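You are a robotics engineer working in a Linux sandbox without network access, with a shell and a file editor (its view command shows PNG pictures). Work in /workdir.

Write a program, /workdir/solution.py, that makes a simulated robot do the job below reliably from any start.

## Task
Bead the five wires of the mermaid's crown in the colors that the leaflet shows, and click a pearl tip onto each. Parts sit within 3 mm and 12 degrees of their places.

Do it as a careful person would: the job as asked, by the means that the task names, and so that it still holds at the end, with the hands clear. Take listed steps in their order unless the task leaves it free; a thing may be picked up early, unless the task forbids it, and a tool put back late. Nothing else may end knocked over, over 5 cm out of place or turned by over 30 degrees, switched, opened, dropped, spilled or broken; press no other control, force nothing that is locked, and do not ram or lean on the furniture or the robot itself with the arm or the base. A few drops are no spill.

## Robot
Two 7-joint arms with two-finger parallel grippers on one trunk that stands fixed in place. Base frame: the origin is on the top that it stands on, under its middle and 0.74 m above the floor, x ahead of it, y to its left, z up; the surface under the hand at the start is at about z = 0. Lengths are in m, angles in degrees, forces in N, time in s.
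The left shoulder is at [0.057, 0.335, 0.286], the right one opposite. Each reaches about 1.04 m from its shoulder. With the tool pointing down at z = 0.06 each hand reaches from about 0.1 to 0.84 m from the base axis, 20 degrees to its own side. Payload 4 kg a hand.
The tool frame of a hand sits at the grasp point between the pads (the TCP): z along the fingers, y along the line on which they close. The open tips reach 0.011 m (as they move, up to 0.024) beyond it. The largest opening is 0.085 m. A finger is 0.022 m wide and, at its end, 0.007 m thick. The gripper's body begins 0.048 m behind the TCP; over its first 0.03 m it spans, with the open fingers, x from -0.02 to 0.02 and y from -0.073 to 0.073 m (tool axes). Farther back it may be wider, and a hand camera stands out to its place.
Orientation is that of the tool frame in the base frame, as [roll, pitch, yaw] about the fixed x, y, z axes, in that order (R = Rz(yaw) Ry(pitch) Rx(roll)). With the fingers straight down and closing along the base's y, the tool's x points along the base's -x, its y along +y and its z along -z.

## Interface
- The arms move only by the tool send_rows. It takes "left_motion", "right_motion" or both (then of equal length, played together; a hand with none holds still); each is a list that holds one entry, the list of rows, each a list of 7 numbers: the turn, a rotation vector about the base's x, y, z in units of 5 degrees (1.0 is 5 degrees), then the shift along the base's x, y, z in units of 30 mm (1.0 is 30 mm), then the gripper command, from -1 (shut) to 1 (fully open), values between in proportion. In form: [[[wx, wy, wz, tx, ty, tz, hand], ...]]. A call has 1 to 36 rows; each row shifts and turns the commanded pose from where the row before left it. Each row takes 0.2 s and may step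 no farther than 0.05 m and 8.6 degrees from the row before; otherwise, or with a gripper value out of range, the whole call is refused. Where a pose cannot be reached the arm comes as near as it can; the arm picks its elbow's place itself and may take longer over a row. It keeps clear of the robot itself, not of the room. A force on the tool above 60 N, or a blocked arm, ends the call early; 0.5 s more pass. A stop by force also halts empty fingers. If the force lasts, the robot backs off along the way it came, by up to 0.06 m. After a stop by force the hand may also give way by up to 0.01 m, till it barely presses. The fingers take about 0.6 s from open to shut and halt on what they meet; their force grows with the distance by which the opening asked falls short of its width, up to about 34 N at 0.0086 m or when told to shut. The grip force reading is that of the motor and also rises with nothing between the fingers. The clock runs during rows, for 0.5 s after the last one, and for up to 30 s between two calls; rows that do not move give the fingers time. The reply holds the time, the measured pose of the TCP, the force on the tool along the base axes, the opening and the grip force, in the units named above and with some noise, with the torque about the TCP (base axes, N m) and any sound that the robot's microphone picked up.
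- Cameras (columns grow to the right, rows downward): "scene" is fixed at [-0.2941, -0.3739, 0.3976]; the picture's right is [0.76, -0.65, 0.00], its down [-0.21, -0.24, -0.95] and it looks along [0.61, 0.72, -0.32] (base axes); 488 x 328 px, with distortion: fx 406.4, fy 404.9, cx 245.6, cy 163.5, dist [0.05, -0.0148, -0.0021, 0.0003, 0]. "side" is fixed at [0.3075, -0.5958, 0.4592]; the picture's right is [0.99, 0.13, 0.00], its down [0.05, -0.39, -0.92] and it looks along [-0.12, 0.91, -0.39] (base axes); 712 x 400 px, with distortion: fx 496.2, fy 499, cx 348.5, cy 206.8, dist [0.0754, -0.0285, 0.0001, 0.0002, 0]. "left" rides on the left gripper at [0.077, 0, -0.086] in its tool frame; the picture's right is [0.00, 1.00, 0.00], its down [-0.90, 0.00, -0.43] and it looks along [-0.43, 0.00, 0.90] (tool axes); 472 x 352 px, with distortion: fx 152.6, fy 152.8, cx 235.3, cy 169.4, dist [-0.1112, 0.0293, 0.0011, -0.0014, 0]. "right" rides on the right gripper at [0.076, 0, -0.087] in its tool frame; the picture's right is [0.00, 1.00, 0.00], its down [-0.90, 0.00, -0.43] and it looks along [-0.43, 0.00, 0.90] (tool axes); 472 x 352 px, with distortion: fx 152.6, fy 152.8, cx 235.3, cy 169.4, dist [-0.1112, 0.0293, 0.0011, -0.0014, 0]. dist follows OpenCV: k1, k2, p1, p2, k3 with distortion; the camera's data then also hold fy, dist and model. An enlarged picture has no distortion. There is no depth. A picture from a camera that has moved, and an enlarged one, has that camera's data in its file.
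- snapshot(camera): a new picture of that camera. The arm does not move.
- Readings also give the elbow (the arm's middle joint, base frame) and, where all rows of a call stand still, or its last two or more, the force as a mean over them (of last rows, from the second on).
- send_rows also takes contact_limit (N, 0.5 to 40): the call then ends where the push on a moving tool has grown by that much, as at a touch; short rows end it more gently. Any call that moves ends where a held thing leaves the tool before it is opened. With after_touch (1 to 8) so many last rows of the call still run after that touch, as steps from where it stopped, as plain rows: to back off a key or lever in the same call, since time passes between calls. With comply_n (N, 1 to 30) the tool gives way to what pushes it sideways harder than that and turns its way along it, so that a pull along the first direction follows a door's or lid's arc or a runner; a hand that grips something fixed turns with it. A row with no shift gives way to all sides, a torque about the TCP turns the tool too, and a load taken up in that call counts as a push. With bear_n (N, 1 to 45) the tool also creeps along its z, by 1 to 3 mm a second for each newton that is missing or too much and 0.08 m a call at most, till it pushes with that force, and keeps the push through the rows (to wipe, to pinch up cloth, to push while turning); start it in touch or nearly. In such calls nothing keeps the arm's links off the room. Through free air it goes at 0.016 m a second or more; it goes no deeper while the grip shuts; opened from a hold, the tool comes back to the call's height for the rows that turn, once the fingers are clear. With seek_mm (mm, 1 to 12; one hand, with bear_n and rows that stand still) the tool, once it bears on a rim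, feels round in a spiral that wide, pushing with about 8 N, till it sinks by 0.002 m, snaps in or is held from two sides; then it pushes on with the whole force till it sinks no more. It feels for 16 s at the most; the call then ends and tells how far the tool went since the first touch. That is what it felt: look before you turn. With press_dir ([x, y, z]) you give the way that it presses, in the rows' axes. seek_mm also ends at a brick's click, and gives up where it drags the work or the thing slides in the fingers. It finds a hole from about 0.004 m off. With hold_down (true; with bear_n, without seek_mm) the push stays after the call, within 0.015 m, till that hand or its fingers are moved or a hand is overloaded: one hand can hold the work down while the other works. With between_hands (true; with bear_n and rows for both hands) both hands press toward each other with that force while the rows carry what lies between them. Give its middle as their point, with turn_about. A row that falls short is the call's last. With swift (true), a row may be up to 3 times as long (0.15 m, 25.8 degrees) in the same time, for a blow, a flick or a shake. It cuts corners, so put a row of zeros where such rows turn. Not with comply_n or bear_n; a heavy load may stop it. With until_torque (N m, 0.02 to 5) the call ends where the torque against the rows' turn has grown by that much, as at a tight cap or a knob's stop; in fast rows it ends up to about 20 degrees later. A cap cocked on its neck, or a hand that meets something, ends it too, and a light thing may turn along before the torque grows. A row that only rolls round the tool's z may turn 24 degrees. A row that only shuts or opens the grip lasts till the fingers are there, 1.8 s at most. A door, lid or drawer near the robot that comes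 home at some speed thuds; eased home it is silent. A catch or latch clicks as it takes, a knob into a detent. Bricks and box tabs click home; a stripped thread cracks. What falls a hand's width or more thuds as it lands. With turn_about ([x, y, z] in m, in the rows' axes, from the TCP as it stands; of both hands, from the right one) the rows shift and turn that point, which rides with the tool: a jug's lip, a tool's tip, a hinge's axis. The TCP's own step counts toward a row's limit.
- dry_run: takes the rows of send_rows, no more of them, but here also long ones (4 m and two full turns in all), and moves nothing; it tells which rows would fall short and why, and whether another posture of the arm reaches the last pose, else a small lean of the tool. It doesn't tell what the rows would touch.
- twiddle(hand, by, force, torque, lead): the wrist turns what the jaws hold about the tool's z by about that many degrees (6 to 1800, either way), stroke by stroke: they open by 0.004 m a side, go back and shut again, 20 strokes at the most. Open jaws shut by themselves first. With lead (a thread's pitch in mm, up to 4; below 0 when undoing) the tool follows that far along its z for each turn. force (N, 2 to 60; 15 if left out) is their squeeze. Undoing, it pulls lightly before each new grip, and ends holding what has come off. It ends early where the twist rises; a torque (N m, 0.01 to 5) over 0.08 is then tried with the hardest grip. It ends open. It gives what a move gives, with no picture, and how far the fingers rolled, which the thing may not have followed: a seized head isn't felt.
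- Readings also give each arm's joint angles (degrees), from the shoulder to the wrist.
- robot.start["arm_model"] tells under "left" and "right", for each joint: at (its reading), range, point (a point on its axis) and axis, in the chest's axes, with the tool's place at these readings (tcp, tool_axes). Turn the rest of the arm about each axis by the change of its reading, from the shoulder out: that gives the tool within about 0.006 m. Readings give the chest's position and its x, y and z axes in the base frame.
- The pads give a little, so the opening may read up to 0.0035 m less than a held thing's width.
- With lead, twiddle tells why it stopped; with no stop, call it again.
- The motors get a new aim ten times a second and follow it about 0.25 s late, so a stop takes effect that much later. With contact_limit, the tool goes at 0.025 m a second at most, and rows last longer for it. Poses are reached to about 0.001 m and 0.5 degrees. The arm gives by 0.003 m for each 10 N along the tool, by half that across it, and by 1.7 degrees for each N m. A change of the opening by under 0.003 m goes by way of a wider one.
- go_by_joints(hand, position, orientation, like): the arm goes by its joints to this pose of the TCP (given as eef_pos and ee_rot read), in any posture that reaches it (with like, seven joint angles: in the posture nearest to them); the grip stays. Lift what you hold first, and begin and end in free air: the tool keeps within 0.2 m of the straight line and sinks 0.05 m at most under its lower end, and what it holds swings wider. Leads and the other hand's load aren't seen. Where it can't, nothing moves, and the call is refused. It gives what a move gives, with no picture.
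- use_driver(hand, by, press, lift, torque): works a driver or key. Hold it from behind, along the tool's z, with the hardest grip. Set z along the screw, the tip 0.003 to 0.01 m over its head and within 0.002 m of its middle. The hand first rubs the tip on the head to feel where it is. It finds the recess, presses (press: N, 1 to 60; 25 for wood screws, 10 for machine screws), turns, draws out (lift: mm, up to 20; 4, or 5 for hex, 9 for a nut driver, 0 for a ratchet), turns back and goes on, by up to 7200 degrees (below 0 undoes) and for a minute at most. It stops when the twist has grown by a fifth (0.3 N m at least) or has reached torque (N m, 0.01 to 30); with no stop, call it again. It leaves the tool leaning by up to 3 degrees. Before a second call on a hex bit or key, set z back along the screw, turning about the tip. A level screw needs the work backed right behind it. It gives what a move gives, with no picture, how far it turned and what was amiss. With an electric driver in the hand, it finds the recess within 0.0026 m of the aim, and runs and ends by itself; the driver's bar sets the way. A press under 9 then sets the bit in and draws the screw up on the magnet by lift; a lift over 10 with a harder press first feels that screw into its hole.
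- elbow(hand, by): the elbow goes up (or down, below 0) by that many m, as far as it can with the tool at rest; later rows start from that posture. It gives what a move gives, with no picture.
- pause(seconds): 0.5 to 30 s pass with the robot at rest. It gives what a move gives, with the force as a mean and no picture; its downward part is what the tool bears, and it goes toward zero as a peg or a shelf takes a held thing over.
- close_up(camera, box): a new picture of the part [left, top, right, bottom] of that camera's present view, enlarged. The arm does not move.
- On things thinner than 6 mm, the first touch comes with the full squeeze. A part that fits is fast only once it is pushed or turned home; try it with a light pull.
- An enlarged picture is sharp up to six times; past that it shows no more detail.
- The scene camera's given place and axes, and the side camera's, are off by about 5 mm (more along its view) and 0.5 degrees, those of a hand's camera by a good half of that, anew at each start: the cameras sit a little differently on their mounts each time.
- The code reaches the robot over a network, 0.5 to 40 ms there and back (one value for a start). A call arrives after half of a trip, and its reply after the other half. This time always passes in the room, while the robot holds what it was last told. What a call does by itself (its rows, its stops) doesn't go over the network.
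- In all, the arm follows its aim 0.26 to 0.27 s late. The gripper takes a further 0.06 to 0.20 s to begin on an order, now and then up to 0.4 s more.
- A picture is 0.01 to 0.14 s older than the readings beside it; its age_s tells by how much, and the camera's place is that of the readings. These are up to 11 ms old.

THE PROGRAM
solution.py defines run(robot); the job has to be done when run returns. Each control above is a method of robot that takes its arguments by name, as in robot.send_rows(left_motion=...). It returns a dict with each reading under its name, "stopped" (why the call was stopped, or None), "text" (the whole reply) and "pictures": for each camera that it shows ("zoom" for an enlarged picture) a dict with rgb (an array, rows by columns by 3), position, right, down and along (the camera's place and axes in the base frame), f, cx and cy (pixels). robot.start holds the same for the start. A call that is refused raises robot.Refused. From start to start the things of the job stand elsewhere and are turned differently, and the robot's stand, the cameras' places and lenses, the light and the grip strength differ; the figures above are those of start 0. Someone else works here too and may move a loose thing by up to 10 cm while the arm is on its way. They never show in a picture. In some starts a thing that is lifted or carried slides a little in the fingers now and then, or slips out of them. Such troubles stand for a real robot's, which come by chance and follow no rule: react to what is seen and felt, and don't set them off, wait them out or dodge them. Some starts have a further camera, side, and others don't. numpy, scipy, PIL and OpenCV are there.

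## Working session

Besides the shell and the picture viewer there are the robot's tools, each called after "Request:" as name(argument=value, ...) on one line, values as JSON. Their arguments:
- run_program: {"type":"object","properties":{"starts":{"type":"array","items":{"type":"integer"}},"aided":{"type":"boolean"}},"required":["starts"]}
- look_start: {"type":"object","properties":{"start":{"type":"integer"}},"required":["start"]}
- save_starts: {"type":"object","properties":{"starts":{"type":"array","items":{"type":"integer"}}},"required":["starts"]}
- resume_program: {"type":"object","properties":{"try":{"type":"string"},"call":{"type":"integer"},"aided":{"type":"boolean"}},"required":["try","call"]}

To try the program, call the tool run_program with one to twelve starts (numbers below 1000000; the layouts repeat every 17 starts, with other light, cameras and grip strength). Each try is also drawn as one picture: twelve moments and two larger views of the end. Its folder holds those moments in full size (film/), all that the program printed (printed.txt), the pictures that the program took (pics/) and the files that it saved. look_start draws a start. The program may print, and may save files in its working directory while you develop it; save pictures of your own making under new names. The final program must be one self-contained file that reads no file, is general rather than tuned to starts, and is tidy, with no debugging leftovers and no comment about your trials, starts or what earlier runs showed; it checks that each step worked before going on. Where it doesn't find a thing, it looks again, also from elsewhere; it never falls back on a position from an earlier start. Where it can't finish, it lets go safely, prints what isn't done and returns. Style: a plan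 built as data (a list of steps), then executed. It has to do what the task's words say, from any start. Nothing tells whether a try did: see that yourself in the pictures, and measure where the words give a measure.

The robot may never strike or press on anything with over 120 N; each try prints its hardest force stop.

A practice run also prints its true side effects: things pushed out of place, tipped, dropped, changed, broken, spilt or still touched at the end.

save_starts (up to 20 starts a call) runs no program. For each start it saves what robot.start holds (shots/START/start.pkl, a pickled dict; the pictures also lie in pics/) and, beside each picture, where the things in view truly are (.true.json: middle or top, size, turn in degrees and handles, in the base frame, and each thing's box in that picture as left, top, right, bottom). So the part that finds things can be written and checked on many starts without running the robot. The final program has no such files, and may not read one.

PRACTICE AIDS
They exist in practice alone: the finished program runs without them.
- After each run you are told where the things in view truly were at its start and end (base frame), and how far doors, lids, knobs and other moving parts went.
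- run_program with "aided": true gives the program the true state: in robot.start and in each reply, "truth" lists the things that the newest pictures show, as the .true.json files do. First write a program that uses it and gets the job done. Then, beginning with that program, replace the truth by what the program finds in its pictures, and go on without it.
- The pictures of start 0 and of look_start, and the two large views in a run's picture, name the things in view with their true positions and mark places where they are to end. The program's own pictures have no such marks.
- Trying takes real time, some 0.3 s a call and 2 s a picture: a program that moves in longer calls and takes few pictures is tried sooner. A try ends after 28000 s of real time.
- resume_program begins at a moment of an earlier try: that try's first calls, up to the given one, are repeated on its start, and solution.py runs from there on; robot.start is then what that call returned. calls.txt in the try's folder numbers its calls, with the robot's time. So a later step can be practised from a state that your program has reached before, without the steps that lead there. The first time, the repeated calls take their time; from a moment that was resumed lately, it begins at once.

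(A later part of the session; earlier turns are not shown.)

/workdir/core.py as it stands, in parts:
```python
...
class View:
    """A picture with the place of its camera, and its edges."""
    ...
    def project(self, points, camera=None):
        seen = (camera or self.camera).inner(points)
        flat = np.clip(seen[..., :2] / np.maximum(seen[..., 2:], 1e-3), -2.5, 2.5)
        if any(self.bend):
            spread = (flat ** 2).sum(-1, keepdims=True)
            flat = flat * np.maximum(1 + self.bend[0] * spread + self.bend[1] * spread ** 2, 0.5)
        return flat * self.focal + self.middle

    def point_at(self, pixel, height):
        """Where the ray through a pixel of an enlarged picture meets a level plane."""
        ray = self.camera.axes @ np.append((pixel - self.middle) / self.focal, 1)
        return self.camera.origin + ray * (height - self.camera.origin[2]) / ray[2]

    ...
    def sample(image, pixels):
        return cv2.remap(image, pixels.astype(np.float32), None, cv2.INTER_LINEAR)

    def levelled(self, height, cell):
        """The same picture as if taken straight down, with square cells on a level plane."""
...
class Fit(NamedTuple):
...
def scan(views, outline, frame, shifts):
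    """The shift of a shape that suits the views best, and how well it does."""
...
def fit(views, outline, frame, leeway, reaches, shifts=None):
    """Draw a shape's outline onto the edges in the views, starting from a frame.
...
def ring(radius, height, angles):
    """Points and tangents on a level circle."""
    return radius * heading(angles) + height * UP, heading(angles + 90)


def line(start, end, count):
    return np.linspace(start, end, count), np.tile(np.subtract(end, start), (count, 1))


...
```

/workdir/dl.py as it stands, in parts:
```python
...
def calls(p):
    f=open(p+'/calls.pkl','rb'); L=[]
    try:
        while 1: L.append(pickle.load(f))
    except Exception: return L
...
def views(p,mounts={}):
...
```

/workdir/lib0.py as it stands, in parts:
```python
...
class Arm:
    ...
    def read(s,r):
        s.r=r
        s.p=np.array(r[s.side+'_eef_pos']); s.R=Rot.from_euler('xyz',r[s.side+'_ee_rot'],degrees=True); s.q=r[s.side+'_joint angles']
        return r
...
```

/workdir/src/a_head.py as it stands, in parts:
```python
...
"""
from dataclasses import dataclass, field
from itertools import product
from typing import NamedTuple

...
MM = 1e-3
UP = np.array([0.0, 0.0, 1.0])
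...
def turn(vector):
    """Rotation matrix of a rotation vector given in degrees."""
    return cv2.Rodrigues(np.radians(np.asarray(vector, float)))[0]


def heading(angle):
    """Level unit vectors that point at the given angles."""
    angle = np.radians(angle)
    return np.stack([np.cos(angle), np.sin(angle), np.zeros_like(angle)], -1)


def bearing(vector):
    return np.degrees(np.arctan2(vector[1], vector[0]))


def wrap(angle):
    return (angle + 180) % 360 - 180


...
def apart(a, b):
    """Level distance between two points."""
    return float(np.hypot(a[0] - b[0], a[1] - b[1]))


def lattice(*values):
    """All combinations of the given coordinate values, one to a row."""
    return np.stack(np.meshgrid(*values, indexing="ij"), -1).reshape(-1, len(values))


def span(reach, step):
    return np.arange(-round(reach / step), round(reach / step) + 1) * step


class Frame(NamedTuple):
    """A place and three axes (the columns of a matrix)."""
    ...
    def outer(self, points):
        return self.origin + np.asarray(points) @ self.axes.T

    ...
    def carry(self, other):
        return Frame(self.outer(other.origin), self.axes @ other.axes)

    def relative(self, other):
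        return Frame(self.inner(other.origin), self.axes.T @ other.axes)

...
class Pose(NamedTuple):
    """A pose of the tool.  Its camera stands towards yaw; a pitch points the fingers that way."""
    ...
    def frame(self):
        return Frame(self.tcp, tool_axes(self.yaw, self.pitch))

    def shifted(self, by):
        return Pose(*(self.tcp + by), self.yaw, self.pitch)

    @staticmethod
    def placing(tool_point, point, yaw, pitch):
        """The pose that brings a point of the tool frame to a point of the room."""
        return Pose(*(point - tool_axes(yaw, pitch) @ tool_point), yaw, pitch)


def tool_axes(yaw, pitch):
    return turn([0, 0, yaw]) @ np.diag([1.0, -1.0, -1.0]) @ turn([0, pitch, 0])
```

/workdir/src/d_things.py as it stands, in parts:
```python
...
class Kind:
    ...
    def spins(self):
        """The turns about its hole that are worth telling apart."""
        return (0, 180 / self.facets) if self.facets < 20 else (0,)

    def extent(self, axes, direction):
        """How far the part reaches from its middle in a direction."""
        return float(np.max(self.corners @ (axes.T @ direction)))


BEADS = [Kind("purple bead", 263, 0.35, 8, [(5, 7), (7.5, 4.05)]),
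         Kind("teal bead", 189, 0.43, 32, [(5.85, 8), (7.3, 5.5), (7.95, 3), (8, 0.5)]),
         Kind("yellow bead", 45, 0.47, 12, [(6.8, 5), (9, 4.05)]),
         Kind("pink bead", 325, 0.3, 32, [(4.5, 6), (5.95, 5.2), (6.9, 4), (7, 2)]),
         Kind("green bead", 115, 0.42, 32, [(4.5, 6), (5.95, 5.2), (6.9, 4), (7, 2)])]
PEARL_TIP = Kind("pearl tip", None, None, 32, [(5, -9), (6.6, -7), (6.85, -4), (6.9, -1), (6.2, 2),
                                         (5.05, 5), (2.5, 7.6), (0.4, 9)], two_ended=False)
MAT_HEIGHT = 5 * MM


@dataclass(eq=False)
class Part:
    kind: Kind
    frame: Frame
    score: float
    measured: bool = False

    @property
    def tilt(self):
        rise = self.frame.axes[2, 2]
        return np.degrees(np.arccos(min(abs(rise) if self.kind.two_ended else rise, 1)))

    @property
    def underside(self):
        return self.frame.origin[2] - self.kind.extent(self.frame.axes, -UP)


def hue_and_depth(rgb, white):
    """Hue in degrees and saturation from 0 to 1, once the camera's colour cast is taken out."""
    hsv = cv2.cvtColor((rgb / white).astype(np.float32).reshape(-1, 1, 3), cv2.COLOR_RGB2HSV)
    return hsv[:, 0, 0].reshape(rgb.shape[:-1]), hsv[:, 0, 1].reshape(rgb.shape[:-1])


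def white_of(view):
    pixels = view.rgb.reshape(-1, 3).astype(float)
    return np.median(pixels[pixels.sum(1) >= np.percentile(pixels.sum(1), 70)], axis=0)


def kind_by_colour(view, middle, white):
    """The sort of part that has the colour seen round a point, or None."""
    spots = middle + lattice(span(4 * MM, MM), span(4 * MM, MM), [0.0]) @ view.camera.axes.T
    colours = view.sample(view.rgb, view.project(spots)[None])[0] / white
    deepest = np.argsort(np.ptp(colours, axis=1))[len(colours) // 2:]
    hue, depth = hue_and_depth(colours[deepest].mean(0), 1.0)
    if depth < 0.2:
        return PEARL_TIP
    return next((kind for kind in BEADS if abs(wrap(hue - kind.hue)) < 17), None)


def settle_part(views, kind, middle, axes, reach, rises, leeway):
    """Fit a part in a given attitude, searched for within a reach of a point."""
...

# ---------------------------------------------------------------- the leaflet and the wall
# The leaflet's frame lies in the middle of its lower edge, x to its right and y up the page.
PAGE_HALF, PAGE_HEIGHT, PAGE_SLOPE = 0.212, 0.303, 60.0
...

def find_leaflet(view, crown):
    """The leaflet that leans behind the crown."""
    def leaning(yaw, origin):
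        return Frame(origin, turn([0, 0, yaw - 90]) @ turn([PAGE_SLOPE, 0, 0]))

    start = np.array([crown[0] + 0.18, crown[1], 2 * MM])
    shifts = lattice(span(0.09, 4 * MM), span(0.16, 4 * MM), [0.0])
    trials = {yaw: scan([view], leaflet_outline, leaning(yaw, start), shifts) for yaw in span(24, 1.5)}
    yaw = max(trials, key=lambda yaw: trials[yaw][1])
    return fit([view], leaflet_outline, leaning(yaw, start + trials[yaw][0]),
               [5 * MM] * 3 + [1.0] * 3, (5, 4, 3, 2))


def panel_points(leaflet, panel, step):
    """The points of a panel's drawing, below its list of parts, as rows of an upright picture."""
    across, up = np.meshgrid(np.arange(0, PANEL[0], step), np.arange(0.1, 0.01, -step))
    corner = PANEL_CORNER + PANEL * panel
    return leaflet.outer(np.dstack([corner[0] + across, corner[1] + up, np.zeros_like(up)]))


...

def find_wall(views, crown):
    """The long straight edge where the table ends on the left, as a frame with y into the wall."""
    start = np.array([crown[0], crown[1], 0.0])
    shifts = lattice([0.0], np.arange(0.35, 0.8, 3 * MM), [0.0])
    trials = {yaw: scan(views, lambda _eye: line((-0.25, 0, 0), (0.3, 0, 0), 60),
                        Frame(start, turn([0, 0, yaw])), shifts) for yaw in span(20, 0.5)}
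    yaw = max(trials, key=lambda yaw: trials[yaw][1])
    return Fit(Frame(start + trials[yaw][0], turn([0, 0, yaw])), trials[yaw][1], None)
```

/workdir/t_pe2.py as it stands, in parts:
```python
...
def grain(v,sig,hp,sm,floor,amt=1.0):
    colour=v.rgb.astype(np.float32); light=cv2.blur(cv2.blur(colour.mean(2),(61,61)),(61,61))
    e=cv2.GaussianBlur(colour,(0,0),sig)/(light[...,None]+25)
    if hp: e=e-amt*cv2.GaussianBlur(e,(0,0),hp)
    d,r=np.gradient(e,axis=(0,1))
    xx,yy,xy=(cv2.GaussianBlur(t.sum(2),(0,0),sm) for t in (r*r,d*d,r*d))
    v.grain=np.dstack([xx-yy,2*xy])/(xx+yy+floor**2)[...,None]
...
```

```bash
cd /workdir && python - <<'E'
p='src/a_head.py'; s=open(p).read()
s=s.replace('''    return turn([0, 0, yaw]) @ np.diag([1.0, -1.0, -1.0]) @ turn([0, pitch, 0])
''','''    (c, s), (level, rise) = ((cos(radians(angle)), sin(radians(angle))) for angle in (yaw, pitch))
    return np.array([[c * level, s, c * rise], [s * level, -c, s * rise], [rise, 0, -level]])
''').replace("from dataclasses import dataclass, field\nfrom itertools import product\n","from dataclasses import dataclass, replace\nfrom itertools import islice, product\nfrom math import cos, radians, sin\n")
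s=s.replace('''    def shifted(self, by):
        return Pose(*(self.tcp + by), self.yaw, self.pitch)
''','''    def shifted(self, by):
        return Pose(*(self.tcp + by), self.yaw, self.pitch)

    def raised(self, by):
        return self._replace(z=self.z + by)

    def remoteness(self, other):
        """A length that tells how much movement lies between two poses."""
        angle = np.hypot(wrap(self.yaw - other.yaw), self.pitch - other.pitch)
        return np.linalg.norm(self.tcp - other.tcp) + 2 * MM * angle
''')
open(p,'w').write(s)

p='src/d_things.py'; s=open(p).read()
a=s.index("@dataclass(eq=False)"); b=s.index("# ---------------------------------------------------------------- the leaflet and the wall")
s=s[:a]+'''@dataclass(eq=False)
class Part:
    """A part in the room or in the tool's frame, and how well its outline was seen there."""
    kind: Kind
    frame: Frame
    score: float = 1.0

    @property
    def middle(self):
        return self.frame.origin

    @property
    def axis(self):
        return self.frame.axes[:, 2]

    @property
    def tilt(self):
        rise = abs(self.axis[2]) if self.kind.two_ended else self.axis[2]
        return np.degrees(np.arccos(np.clip(rise, -1, 1)))

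    def extent(self, direction):
        """How far it reaches from its middle in a direction."""
        return float(np.max(self.kind.corners @ (self.frame.axes.T @ direction)))

    def carried_by(self, tool):
        return replace(self, frame=tool.carry(self.frame))

    def relative_to(self, tool):
        return replace(self, frame=tool.relative(self.frame))


def hue_and_depth(rgb, white):
    """Hue in degrees and saturation from 0 to 1, once the camera's colour cast is taken out."""
    hsv = cv2.cvtColor((rgb / white).astype(np.float32).reshape(-1, 1, 3), cv2.COLOR_RGB2HSV)
    return hsv[:, 0, 0].reshape(rgb.shape[:-1]), hsv[:, 0, 1].reshape(rgb.shape[:-1])


def white_of(view):
    pixels = view.rgb.reshape(-1, 3).astype(float)
    return np.median(pixels[pixels.sum(1) >= np.percentile(pixels.sum(1), 70)], axis=0)


def kind_by_colour(view, middle, white):
    """The sort of part that has the colour seen round a point, or None."""
    spots = middle + lattice(span(4 * MM, MM), span(4 * MM, MM), [0.0]) @ view.camera.axes.T
    colours = view.sample(view.rgb, view.project(spots)[None])[0] / white
    deepest = np.argsort(np.ptp(colours, axis=1))[len(colours) // 2:]
    hue, depth = hue_and_depth(colours[deepest].mean(0), 1.0)
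    if depth < 0.22:
        return PEARL_TIP if colours.mean() > 0.3 else None
    return next((kind for kind in BEADS if abs(wrap(hue - kind.hue)) < 17), None)


def settle_part(views, guess, shifts, leeway):
    """Fit a part to the views, after trying the given shifts of the guess."""
    kind = guess.kind
    pixel = np.linalg.norm(guess.middle - views[0].camera.origin) / views[0].focal[0]
    middle = guess.middle + scan(views, kind.outline, guess.frame, shifts)[0]
    fits = (fit(views, kind.outline, Frame(middle, guess.frame.axes @ turn([0, 0, spin])), leeway,
                np.array([1.0, 0.75, 0.6, 0.5]) * max(2.5, 0.9 * MM / pixel))
            for spin in kind.spins())
    best = max(fits, key=lambda found: found.score)
    return Part(kind, best.frame, best.score)


def measure_part(views, guess):
    """The place and attitude of a loose part, from close views out of different directions."""
    kind, leeway = guess.kind, [2 * MM, 2 * MM, 2 * MM, 8, 8, 10]
    wide = lattice(span(9 * MM, 0.75 * MM), span(9 * MM, 0.75 * MM), span(7.5 * MM, 1.5 * MM))
    near = lattice(span(3 * MM, 0.75 * MM), span(3 * MM, 0.75 * MM), span(3 * MM, 1.5 * MM))
    upright = settle_part(views, Part(kind, Frame(guess.middle, np.eye(3))), wide, leeway)
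    attitudes = [turn(tilt * heading(way)) for tilt, step in ((25, 60), (90, 20))
                 for way in range(0, 180 if tilt == 90 and kind.two_ended else 360, step)]
    others = [settle_part(views, Part(kind, Frame(upright.middle, axes)), near, leeway)
              for axes in attitudes]
    best = max([upright] + others, key=lambda part: part.score + 0.04 * (part.tilt < 8))
    return replace(best, frame=Frame(best.middle, np.eye(3))) if best.tilt < 8 else best


def measure_held(view, tool, held):
    """How a part sits between the fingers, given in the tool's frame like the guess."""
    shifts = lattice(span(7 * MM, 0.5 * MM), span(MM, 0.5 * MM), span(7 * MM, 0.5 * MM)) @ tool.axes.T
    trials = []
    for lean in (0, -20, 20, -40, 40):
        guess = replace(held, frame=Frame(held.middle, turn([0, lean, 0]) @ held.frame.axes))
        found = settle_part([view], guess.carried_by(tool), shifts, [MM, MM, MM, 4, 4, 5])
        trials.append((found.score - 0.002 * abs(lean), found.relative_to(tool)))
        if found.score > 0.7:
            break
    return max(trials, key=lambda trial: trial[0])[1]


def stands_alone(view, part, white):
    """False for a round detail of something larger that has the part's colour."""
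    if part.kind is PEARL_TIP:
        return True
    around = part.middle + ring(part.kind.radius + 5 * MM, 0, np.arange(0, 360, 10.0))[0]
    hue, depth = hue_and_depth(view.sample(view.rgb, view.project(around)[None])[0], white)
    return np.mean((abs(wrap(hue - part.kind.hue)) < 20) & (depth > 0.3)) < 0.15


def spot_parts(view, white, in_sight):
    """The parts in a picture taken from above.  in_sight tells which points lie open to view."""
    cell = 0.7 * MM
    plan, shown = view.levelled(PART_LEVEL, cell)
    across, down = np.meshgrid(span(11 * MM, cell), span(11 * MM, cell))
    weight = np.exp(-((np.hypot(across, down) - 7.5 * MM) / (1.2 * MM)) ** 2)
    twice = 2 * np.arctan2(down, across)
    roundness = sum(cv2.filter2D(plan.grain[..., index], -1, weight * wave(twice) / weight.sum())
                    for index, wave in enumerate((np.cos, np.sin)))
    inside = cv2.erode(shown.astype(np.uint8), np.ones((25, 25)), borderValue=0) > 0
    peaks = (roundness == cv2.dilate(roundness, np.ones((21, 21)))) & (roundness > 0.27) & inside
    shifts = lattice(span(5 * MM, cell), span(5 * MM, cell), [0.0])
    parts = []
    for row, column in np.argwhere(peaks):
        middle = plan.point_at(np.array([column, row]), PART_LEVEL)
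        kind = kind_by_colour(view, middle, white)
        if kind and in_sight(middle):
            part = settle_part([view], Part(kind, Frame(middle, np.eye(3))), shifts, [2 * MM, 2 * MM])
            part.score = (part.score + roundness[row, column]) / 2
            if (part.score > 0.39 and kind_by_colour(view, part.middle, white) is kind
                    and stands_alone(view, part, white)):
                parts.append(part)
    return parts


def surface_at(view, points, white):
    """For points on the table: whether something coloured shows there, and whether it is bare."""
    pixels = view.project(points)[None]
    colour = view.sample(cv2.medianBlur(view.rgb, 7), pixels)[0]
    coloured = (hue_and_depth(colour, white)[1] > 0.35) & ((colour / white).max(1) > 0.25)
    edges = cv2.dilate(cv2.blur(np.linalg.norm(view.grain, axis=2), (7, 7)), np.ones((17, 17)))
    return coloured, ~coloured & (view.sample(edges, pixels)[0] < 0.3)


'''+s[b:]
s=s.replace('''
    def extent(self, axes, direction):
        """How far the part reaches from its middle in a direction."""
        return float(np.max(self.corners @ (axes.T @ direction)))
''','').replace("MAT_HEIGHT = 5 * MM\n","PART_LEVEL = 8 * MM\n")
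a=s.index("def find_leaflet"); b=s.index("def panel_points")
s=s[:a]+'''def find_leaflet(view, crown):
    """The leaflet that leans behind the crown."""
    def leaning(yaw, origin):
        return Frame(origin, turn([0, 0, yaw - 90]) @ turn([PAGE_SLOPE, 0, 0]))

    start = np.array([crown[0] + 0.18, crown[1], 2 * MM])
    shifts = lattice(span(0.09, 4 * MM), span(0.16, 4 * MM), [0.0])
    trials = {yaw: scan([view], leaflet_outline, leaning(yaw, start), shifts) for yaw in span(24, 1.5)}
    yaw = max(trials, key=lambda yaw: trials[yaw][1])
    return refine_leaflet([view], leaning(yaw, start + trials[yaw][0]))


def refine_leaflet(views, leaflet):
    shifts = lattice(span(9 * MM, MM), span(12 * MM, MM), span(3 * MM, 1.5 * MM))
    start = Frame(leaflet.origin + scan(views, leaflet_outline, leaflet, shifts)[0], leaflet.axes)
    return fit(views, leaflet_outline, start, [5 * MM] * 3 + [1.0] * 3, (4, 3, 2, 2))


'''+s[b:]
s=s.replace('''def find_wall(views, crown):''','def find_wall(view, crown):').replace("scan(views, lambda _eye: line((-0.25","scan([view], lambda _eye: line((-0.25").replace('''    return Fit(Frame(start + trials[yaw][0], turn([0, 0, yaw])), trials[yaw][1], None)''','''    return Frame(start + trials[yaw][0], turn([0, 0, yaw])) if trials[yaw][1] > 0.5 else None''')
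open(p,'w').write(s)
E
cat > src/e_arm.py <<'E'


# ---------------------------------------------------------------- the arms

UPPER_ARM, FOREARM, WRIST, SHOULDER_HEIGHT = 0.4208, 0.3143, 0.31, 0.286
WRIST_RANGE, GREATEST_TWIST, GREATEST_BEND = (0.258, 0.722), 135, 112
FULL_OPENING, FINGER_END, PAD_HALF = 0.085, 24 * MM, 11 * MM


class Trouble(Exception):
    """A step cannot be done."""


class Mishap(Exception):
    """Something did not go as planned, but the step can be tried again."""


@lru_cache
def hand_balls(width):
    """Balls (x, y, z, radius) in the tool's frame that cover the hand at an opening."""
    half = width / 2 / MM
    finger = [(x, half + radius, z, radius)
              for z, radius, xs in ((20.5, 3.5, (-8, 0, 8)), (14, 4.5, (-7, 0, 7)),
                                    (6, 6.5, (-5, 5)), (-4, 9, (-3, 3))) for x in xs]
    finger += [(0, half + 11, -15, 14), (0, half / 2 + 30, -32, 20), (0, 48, -56, 27),
               (0, 15, -68, 25), (58, 28, -150, 32)]
    body = [(x, 0, z, radius) for x, z, radius in ((-41, -96, 22), (-41, -114, 22), (50, -105, 26),
                                                   (80, -100, 30))]
    body += [(0, 0, z, 48) for z in range(-120, -300, -40)] + [(0, 0, -WRIST / MM, 58)]
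    return np.array(finger + [(x, -y, z, radius) for x, y, z, radius in finger] + body) * MM


class Arm:
    """One arm with its gripper and its camera."""

    def __init__(self, robot, side):
        self.robot, self.side = robot, side
        self.shoulder = np.append(robot.start["arm_model"][side]["point"][0][:2], SHOULDER_HEIGHT)
        self.note(robot.start)
        self.lens = View(robot.start["pictures"][side])
        self.mount = self.tool.relative(self.lens.camera)
        self.white = white_of(self.lens)
        self.width = FULL_OPENING
        self.held = None
        self.crown = None

    def note(self, reply):
        """Take over the readings of a reply."""
        def reading(name):
            return np.array(reply[f"{self.side}_{name}"], float)

        axes = Rotation.from_euler("xyz", reading("ee_rot"), degrees=True).as_matrix()
        yaw = bearing(axes[:, 1]) + 90
        pitch = np.degrees(np.arctan2(axes[:, 2] @ heading(yaw), -axes[2, 2]))
        self.tool = Frame(reading("eef_pos"), axes)
        self.pose = Pose(*self.tool.origin, yaw, pitch)
        self.opening, self.elbow = float(reading("opening")), reading("elbow")
        self.stopped, self.report = reply.get("stopped"), reply.get("text", "")

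    # ---- what the arm can do

    def wrist(self, pose):
        return pose.frame.outer([0, 0, -WRIST])

    def polar(self, pose):
        """The wrist's distance and bearing from the base, and the tool's yaw from that bearing."""
        wrist = self.wrist(pose) - self.shoulder
        return np.hypot(*wrist[:2]), bearing(wrist), wrap(pose.yaw - bearing(wrist))

    def elbow_for(self, pose):
        """Where the raised elbow stands in a pose, or None if that is out of reach."""
        wrist = self.wrist(pose) - self.shoulder
        far = np.linalg.norm(wrist)
        if not WRIST_RANGE[0] < far < WRIST_RANGE[1]:
            return None
        rise = np.arcsin(wrist[2] / far) + np.arccos(
            (UPPER_ARM ** 2 + far ** 2 - FOREARM ** 2) / (2 * UPPER_ARM * far))
        elbow = UPPER_ARM * (np.cos(rise) * heading(bearing(wrist)) + np.sin(rise) * UP)
        straightness = (wrist - elbow) @ pose.frame.axes[:, 2] / FOREARM
        return self.shoulder + elbow if straightness > cos(radians(GREATEST_BEND)) else None

    def strain(self, pose):
        """A cost for working with a twisted wrist or near the ends of the arm's reach."""
        _, swing, twist = self.polar(pose)
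        far = np.linalg.norm(self.wrist(pose) - self.shoulder)
        spare = min(far - WRIST_RANGE[0], WRIST_RANGE[1] - far)
        if spare < 0 or abs(twist) > GREATEST_TWIST or abs(swing) > 125:
            return np.inf
        return (twist / 150) ** 2 + max(0.0, 1 - spare / 0.025)

    def balls(self, pose, width, elbow):
        """Balls (x, y, z, radius) that cover the hand and the forearm."""
        hand = hand_balls(round(width, 3))
        forearm = np.linspace([*self.wrist(pose), 0.05], [*elbow, 0.08], 5)[1:]
        return np.vstack([np.column_stack([pose.frame.outer(hand[:, :3]), hand[:, 3]]), forearm])

    def arc(self, start, goal):
        """Poses from start to goal that swing the wrist round the base."""
        ends = np.array([(*self.polar(pose), pose.pitch, pose.z) for pose in (start, goal)])
        count = 2 + int(np.max(abs(ends[1] - ends[0]) / [0.015, 2, 8, 4, 0.03]))
        poses = []
        for far, swing, twist, pitch, z in np.linspace(*ends, count):
            wrist = self.shoulder + far * heading(swing)
            poses.append(Pose.placing([0, 0, -WRIST], wrist, swing + twist, pitch)._replace(z=z))
        return poses

    def can_follow(self, poses):
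        """Ask the robot whether its joints and its own body allow these poses in turn."""
        picked = [poses[round(i)] for i in np.linspace(0, len(poses) - 1, min(len(poses), 30))]
        return "fall short" not in self.robot.dry_run(**self.motion(self.rows(picked)))["text"]

    # ---- moving

    def motion(self, rows):
        return {f"{self.side}_motion": [rows]}

    def rows(self, poses):
        frames = [self.tool] + [pose.frame for pose in poses]
        return [[*map(float, Rotation.from_matrix(b.axes @ a.axes.T).as_rotvec(degrees=True) / 5),
                 *map(float, (b.origin - a.origin) / 0.03), float(2 * self.width / FULL_OPENING - 1)]
                for a, b in zip(frames, frames[1:])]

    @staticmethod
    def paced(leg, pace):
        """Poses one row apart along a leg, with a gentle start and end."""
        leg = np.array(leg)
        leg[:, 3] = np.unwrap(leg[:, 3], period=360)
        steps = np.diff(leg, axis=0)
        length = np.cumsum(np.append(0, np.maximum(np.linalg.norm(steps[:, :3], axis=1) / pace,
                                                   np.linalg.norm(steps[:, 3:], axis=1) / 7.5)))
        if length[-1] < 0.01:
            return []
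        shares = np.r_[0.4, np.ones(int(length[-1] + 0.2)), 0.4] if length[-1] > 0.5 else np.ones(1)
        marks = np.cumsum(shares) / shares.sum() * length[-1]
        return [Pose(*values) for values in zip(*(np.interp(marks, length, c) for c in leg.T))]

    def send(self, rows, **options):
        """Play rows; False if they were stopped."""
        for first in range(0, len(rows), 36):
            self.note(self.robot.send_rows(**self.motion(rows[first:first + 36]), **options))
            if self.stopped:
                break
        if self.held and (self.opening < 6 * MM or "left the" in (self.stopped or "")):
            raise Mishap(f"the {self.held.kind.name} has left the fingers")
        return not self.stopped

    def follow(self, legs, pace):
        """Go along the legs and come to rest."""
        poses = [pose for leg in legs for pose in self.paced(leg, pace)]
        if not self.send(self.rows(poses + [legs[-1][-1]] * 3)):
            raise Mishap(f"the {self.side} arm was stopped: {self.stopped}")

    def move(self, goal):
        self.follow([[self.pose, goal]], 0.02)

    def settle(self, goal):
        """Take out what is left of the way to a nearby pose."""
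        for tolerance in (0.7 * MM, 1.2 * MM):
            if apart(self.pose, goal) > tolerance or self.pose.remoteness(goal) > 4 * MM:
                self.move(goal)

    def feel_towards(self, goal, limit, pace=2.5 * MM):
        """Go straight to the goal unless the force grows by the limit; True at such a touch."""
        count = int(np.linalg.norm(goal.tcp - self.pose.tcp) / pace) + 1
        poses = [self.pose.shifted(share * (goal.tcp - self.pose.tcp))
                 for share in np.arange(1, count + 1) / count]
        return not self.send(self.rows(poses), contact_limit=limit)

    def set_width(self, width):
        self.width = width
        self.send([[0.0] * 6 + [float(2 * width / FULL_OPENING - 1)]] * 3)

    def raise_elbow(self):
        """Bring the elbow back over the line from shoulder to wrist if it has drifted aside."""
        wanted = self.elbow_for(self.pose)
        if wanted is not None and np.linalg.norm(wanted - self.elbow) > 0.09:
            self.note(self.robot.elbow(hand=self.side, by=float(max(wanted[2] - self.elbow[2], 0.02))))

    # ---- looking

    def look(self, point, zoom=6.0):
        """An enlarged picture round a point."""
        camera = self.tool.carry(self.mount)
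        size = np.array(self.lens.rgb.shape[1::-1])
        half = size / zoom / 2
        middle = np.clip(self.lens.project(point, camera), half, size - half)
        box = [int(round(value)) for value in (*(middle - half), *(middle + half))]
        return View(self.robot.close_up(camera=self.side, box=box)["pictures"]["zoom"], camera)

    def look_wide(self):
        picture = self.robot.snapshot(camera=self.side)["pictures"][self.side]
        return View(picture, self.tool.carry(self.mount))
E
sed -i 's/^from itertools import islice, product/from functools import lru_cache\nfrom itertools import islice, product/' src/a_head.py
grep -h -o "stopped[^.]*\." runs/00[5689]*/printed.txt 2>/dev/null | sort | uniq -c | sort -rn | head -5
python - <<'E'
import pickle
from dl import calls
C=calls('runs/009_start1')
for n,k,r in C[1:]:
    if r.get('stopped'): print(r['stopped']); print(r['text'][:300]); break
print([r['text'][:200] for n,k,r in C[1:] if n=='dry_run'][:2])
print([r['text'] for n,k,r in C[1:] if n=='send_rows'][0][:1200])
E
```

```text
      2 stopped in row 8 (left hand): the force on the tool changed by as much as was asked; the commanded pose now lies on the row's line, as far along as the tool got [0.
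      1 stopped in row 7 (left hand): the force on the tool changed by as much as was asked; the commanded pose now lies on the row's line, as far along as the tool got [-0.
      1 stopped in row 10 (left hand): the force on the tool changed by as much as was asked; the commanded pose now lies on the row's line, as far along as the tool got [-0.
stopped in row 7 (left hand): the arm was blocked (hand on the other arm); the commanded pose is now the measured one
time_s: 16.7
left_eef_pos: [0.3634, 0.1829, 0.3166]
left_ee_rot: [175.4, -8.4, -24.1]
left_wrist_force: [-27.5, 3.8, -19.2]
left_ft_torque: [-0.29, -2.74, 0.08]
left_opening: 0.0849
left_grasp_force: 0.0
left_joint angles: [28.3, -1.6, 7.1, 107.2, -5.3, 66.4, 5.1]
left_elbow: [0.0516, 0.3403, 0.7045
['right hand would fall short: row 20, 21, 22 (row 20: joint 6 at its end (1 is at the shoulder); short by 0.021 m and 8.0 degrees; no clear posture reaches the last pose from here; it does with the too', 'left hand would fall short: row 19, 20, 21 (row 19: joint 6 at its end (1 is at the shoulder); short by 0.02 m and 9.0 degrees; no clear posture reaches the last pose from here; it does with the tool ']
time_s: 6.8
left_eef_pos: [0.1998, 0.3949, 0.3496]
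left_ee_rot: [-180.0, -0.2, 0.3]
left_wrist_force: [0.9, -0.5, -0.9]
left_mean force: [-0.19, 0.14, 0.12]
left_ft_torque: [0.0, 0.01, 0.02]
left_opening: 0.0852
left_grasp_force: 0.1
left_joint angles: [3.2, -24.4, 15.1, 115.7, 6.1, 87.7, 10.0]
left_elbow: [-0.1114, 0.3434, 0.6757]
right_eef_pos: [0.3716, 0.06, 0.3068]
right_ee_rot: [-180.0, 0.0, 180.0]
right_wrist_force: [0.3, -0.1, 0.3]
right_mean force: [-0.27, 0.08, -0.35]
right_ft_torque: [0.02, 0.01, -0.02]
right_opening: 0.085
right_grasp_force: 0.0
right_joint angles: [52.6, 26.4, 2.4, 71.9, -1.1, 81.6, 129.6]
right_elbow: [0.1797, -0.1839, 0.6609]
left joints allow a turn about the tool's z of: [240.0, -270.0]
chest position: [0.0, 0.0001, 0.2857]
chest axes: [[1.0, 0.0, 0.0], [0.0, 1.0, 0.0], [0.0, 0.0, 1.0]]
```

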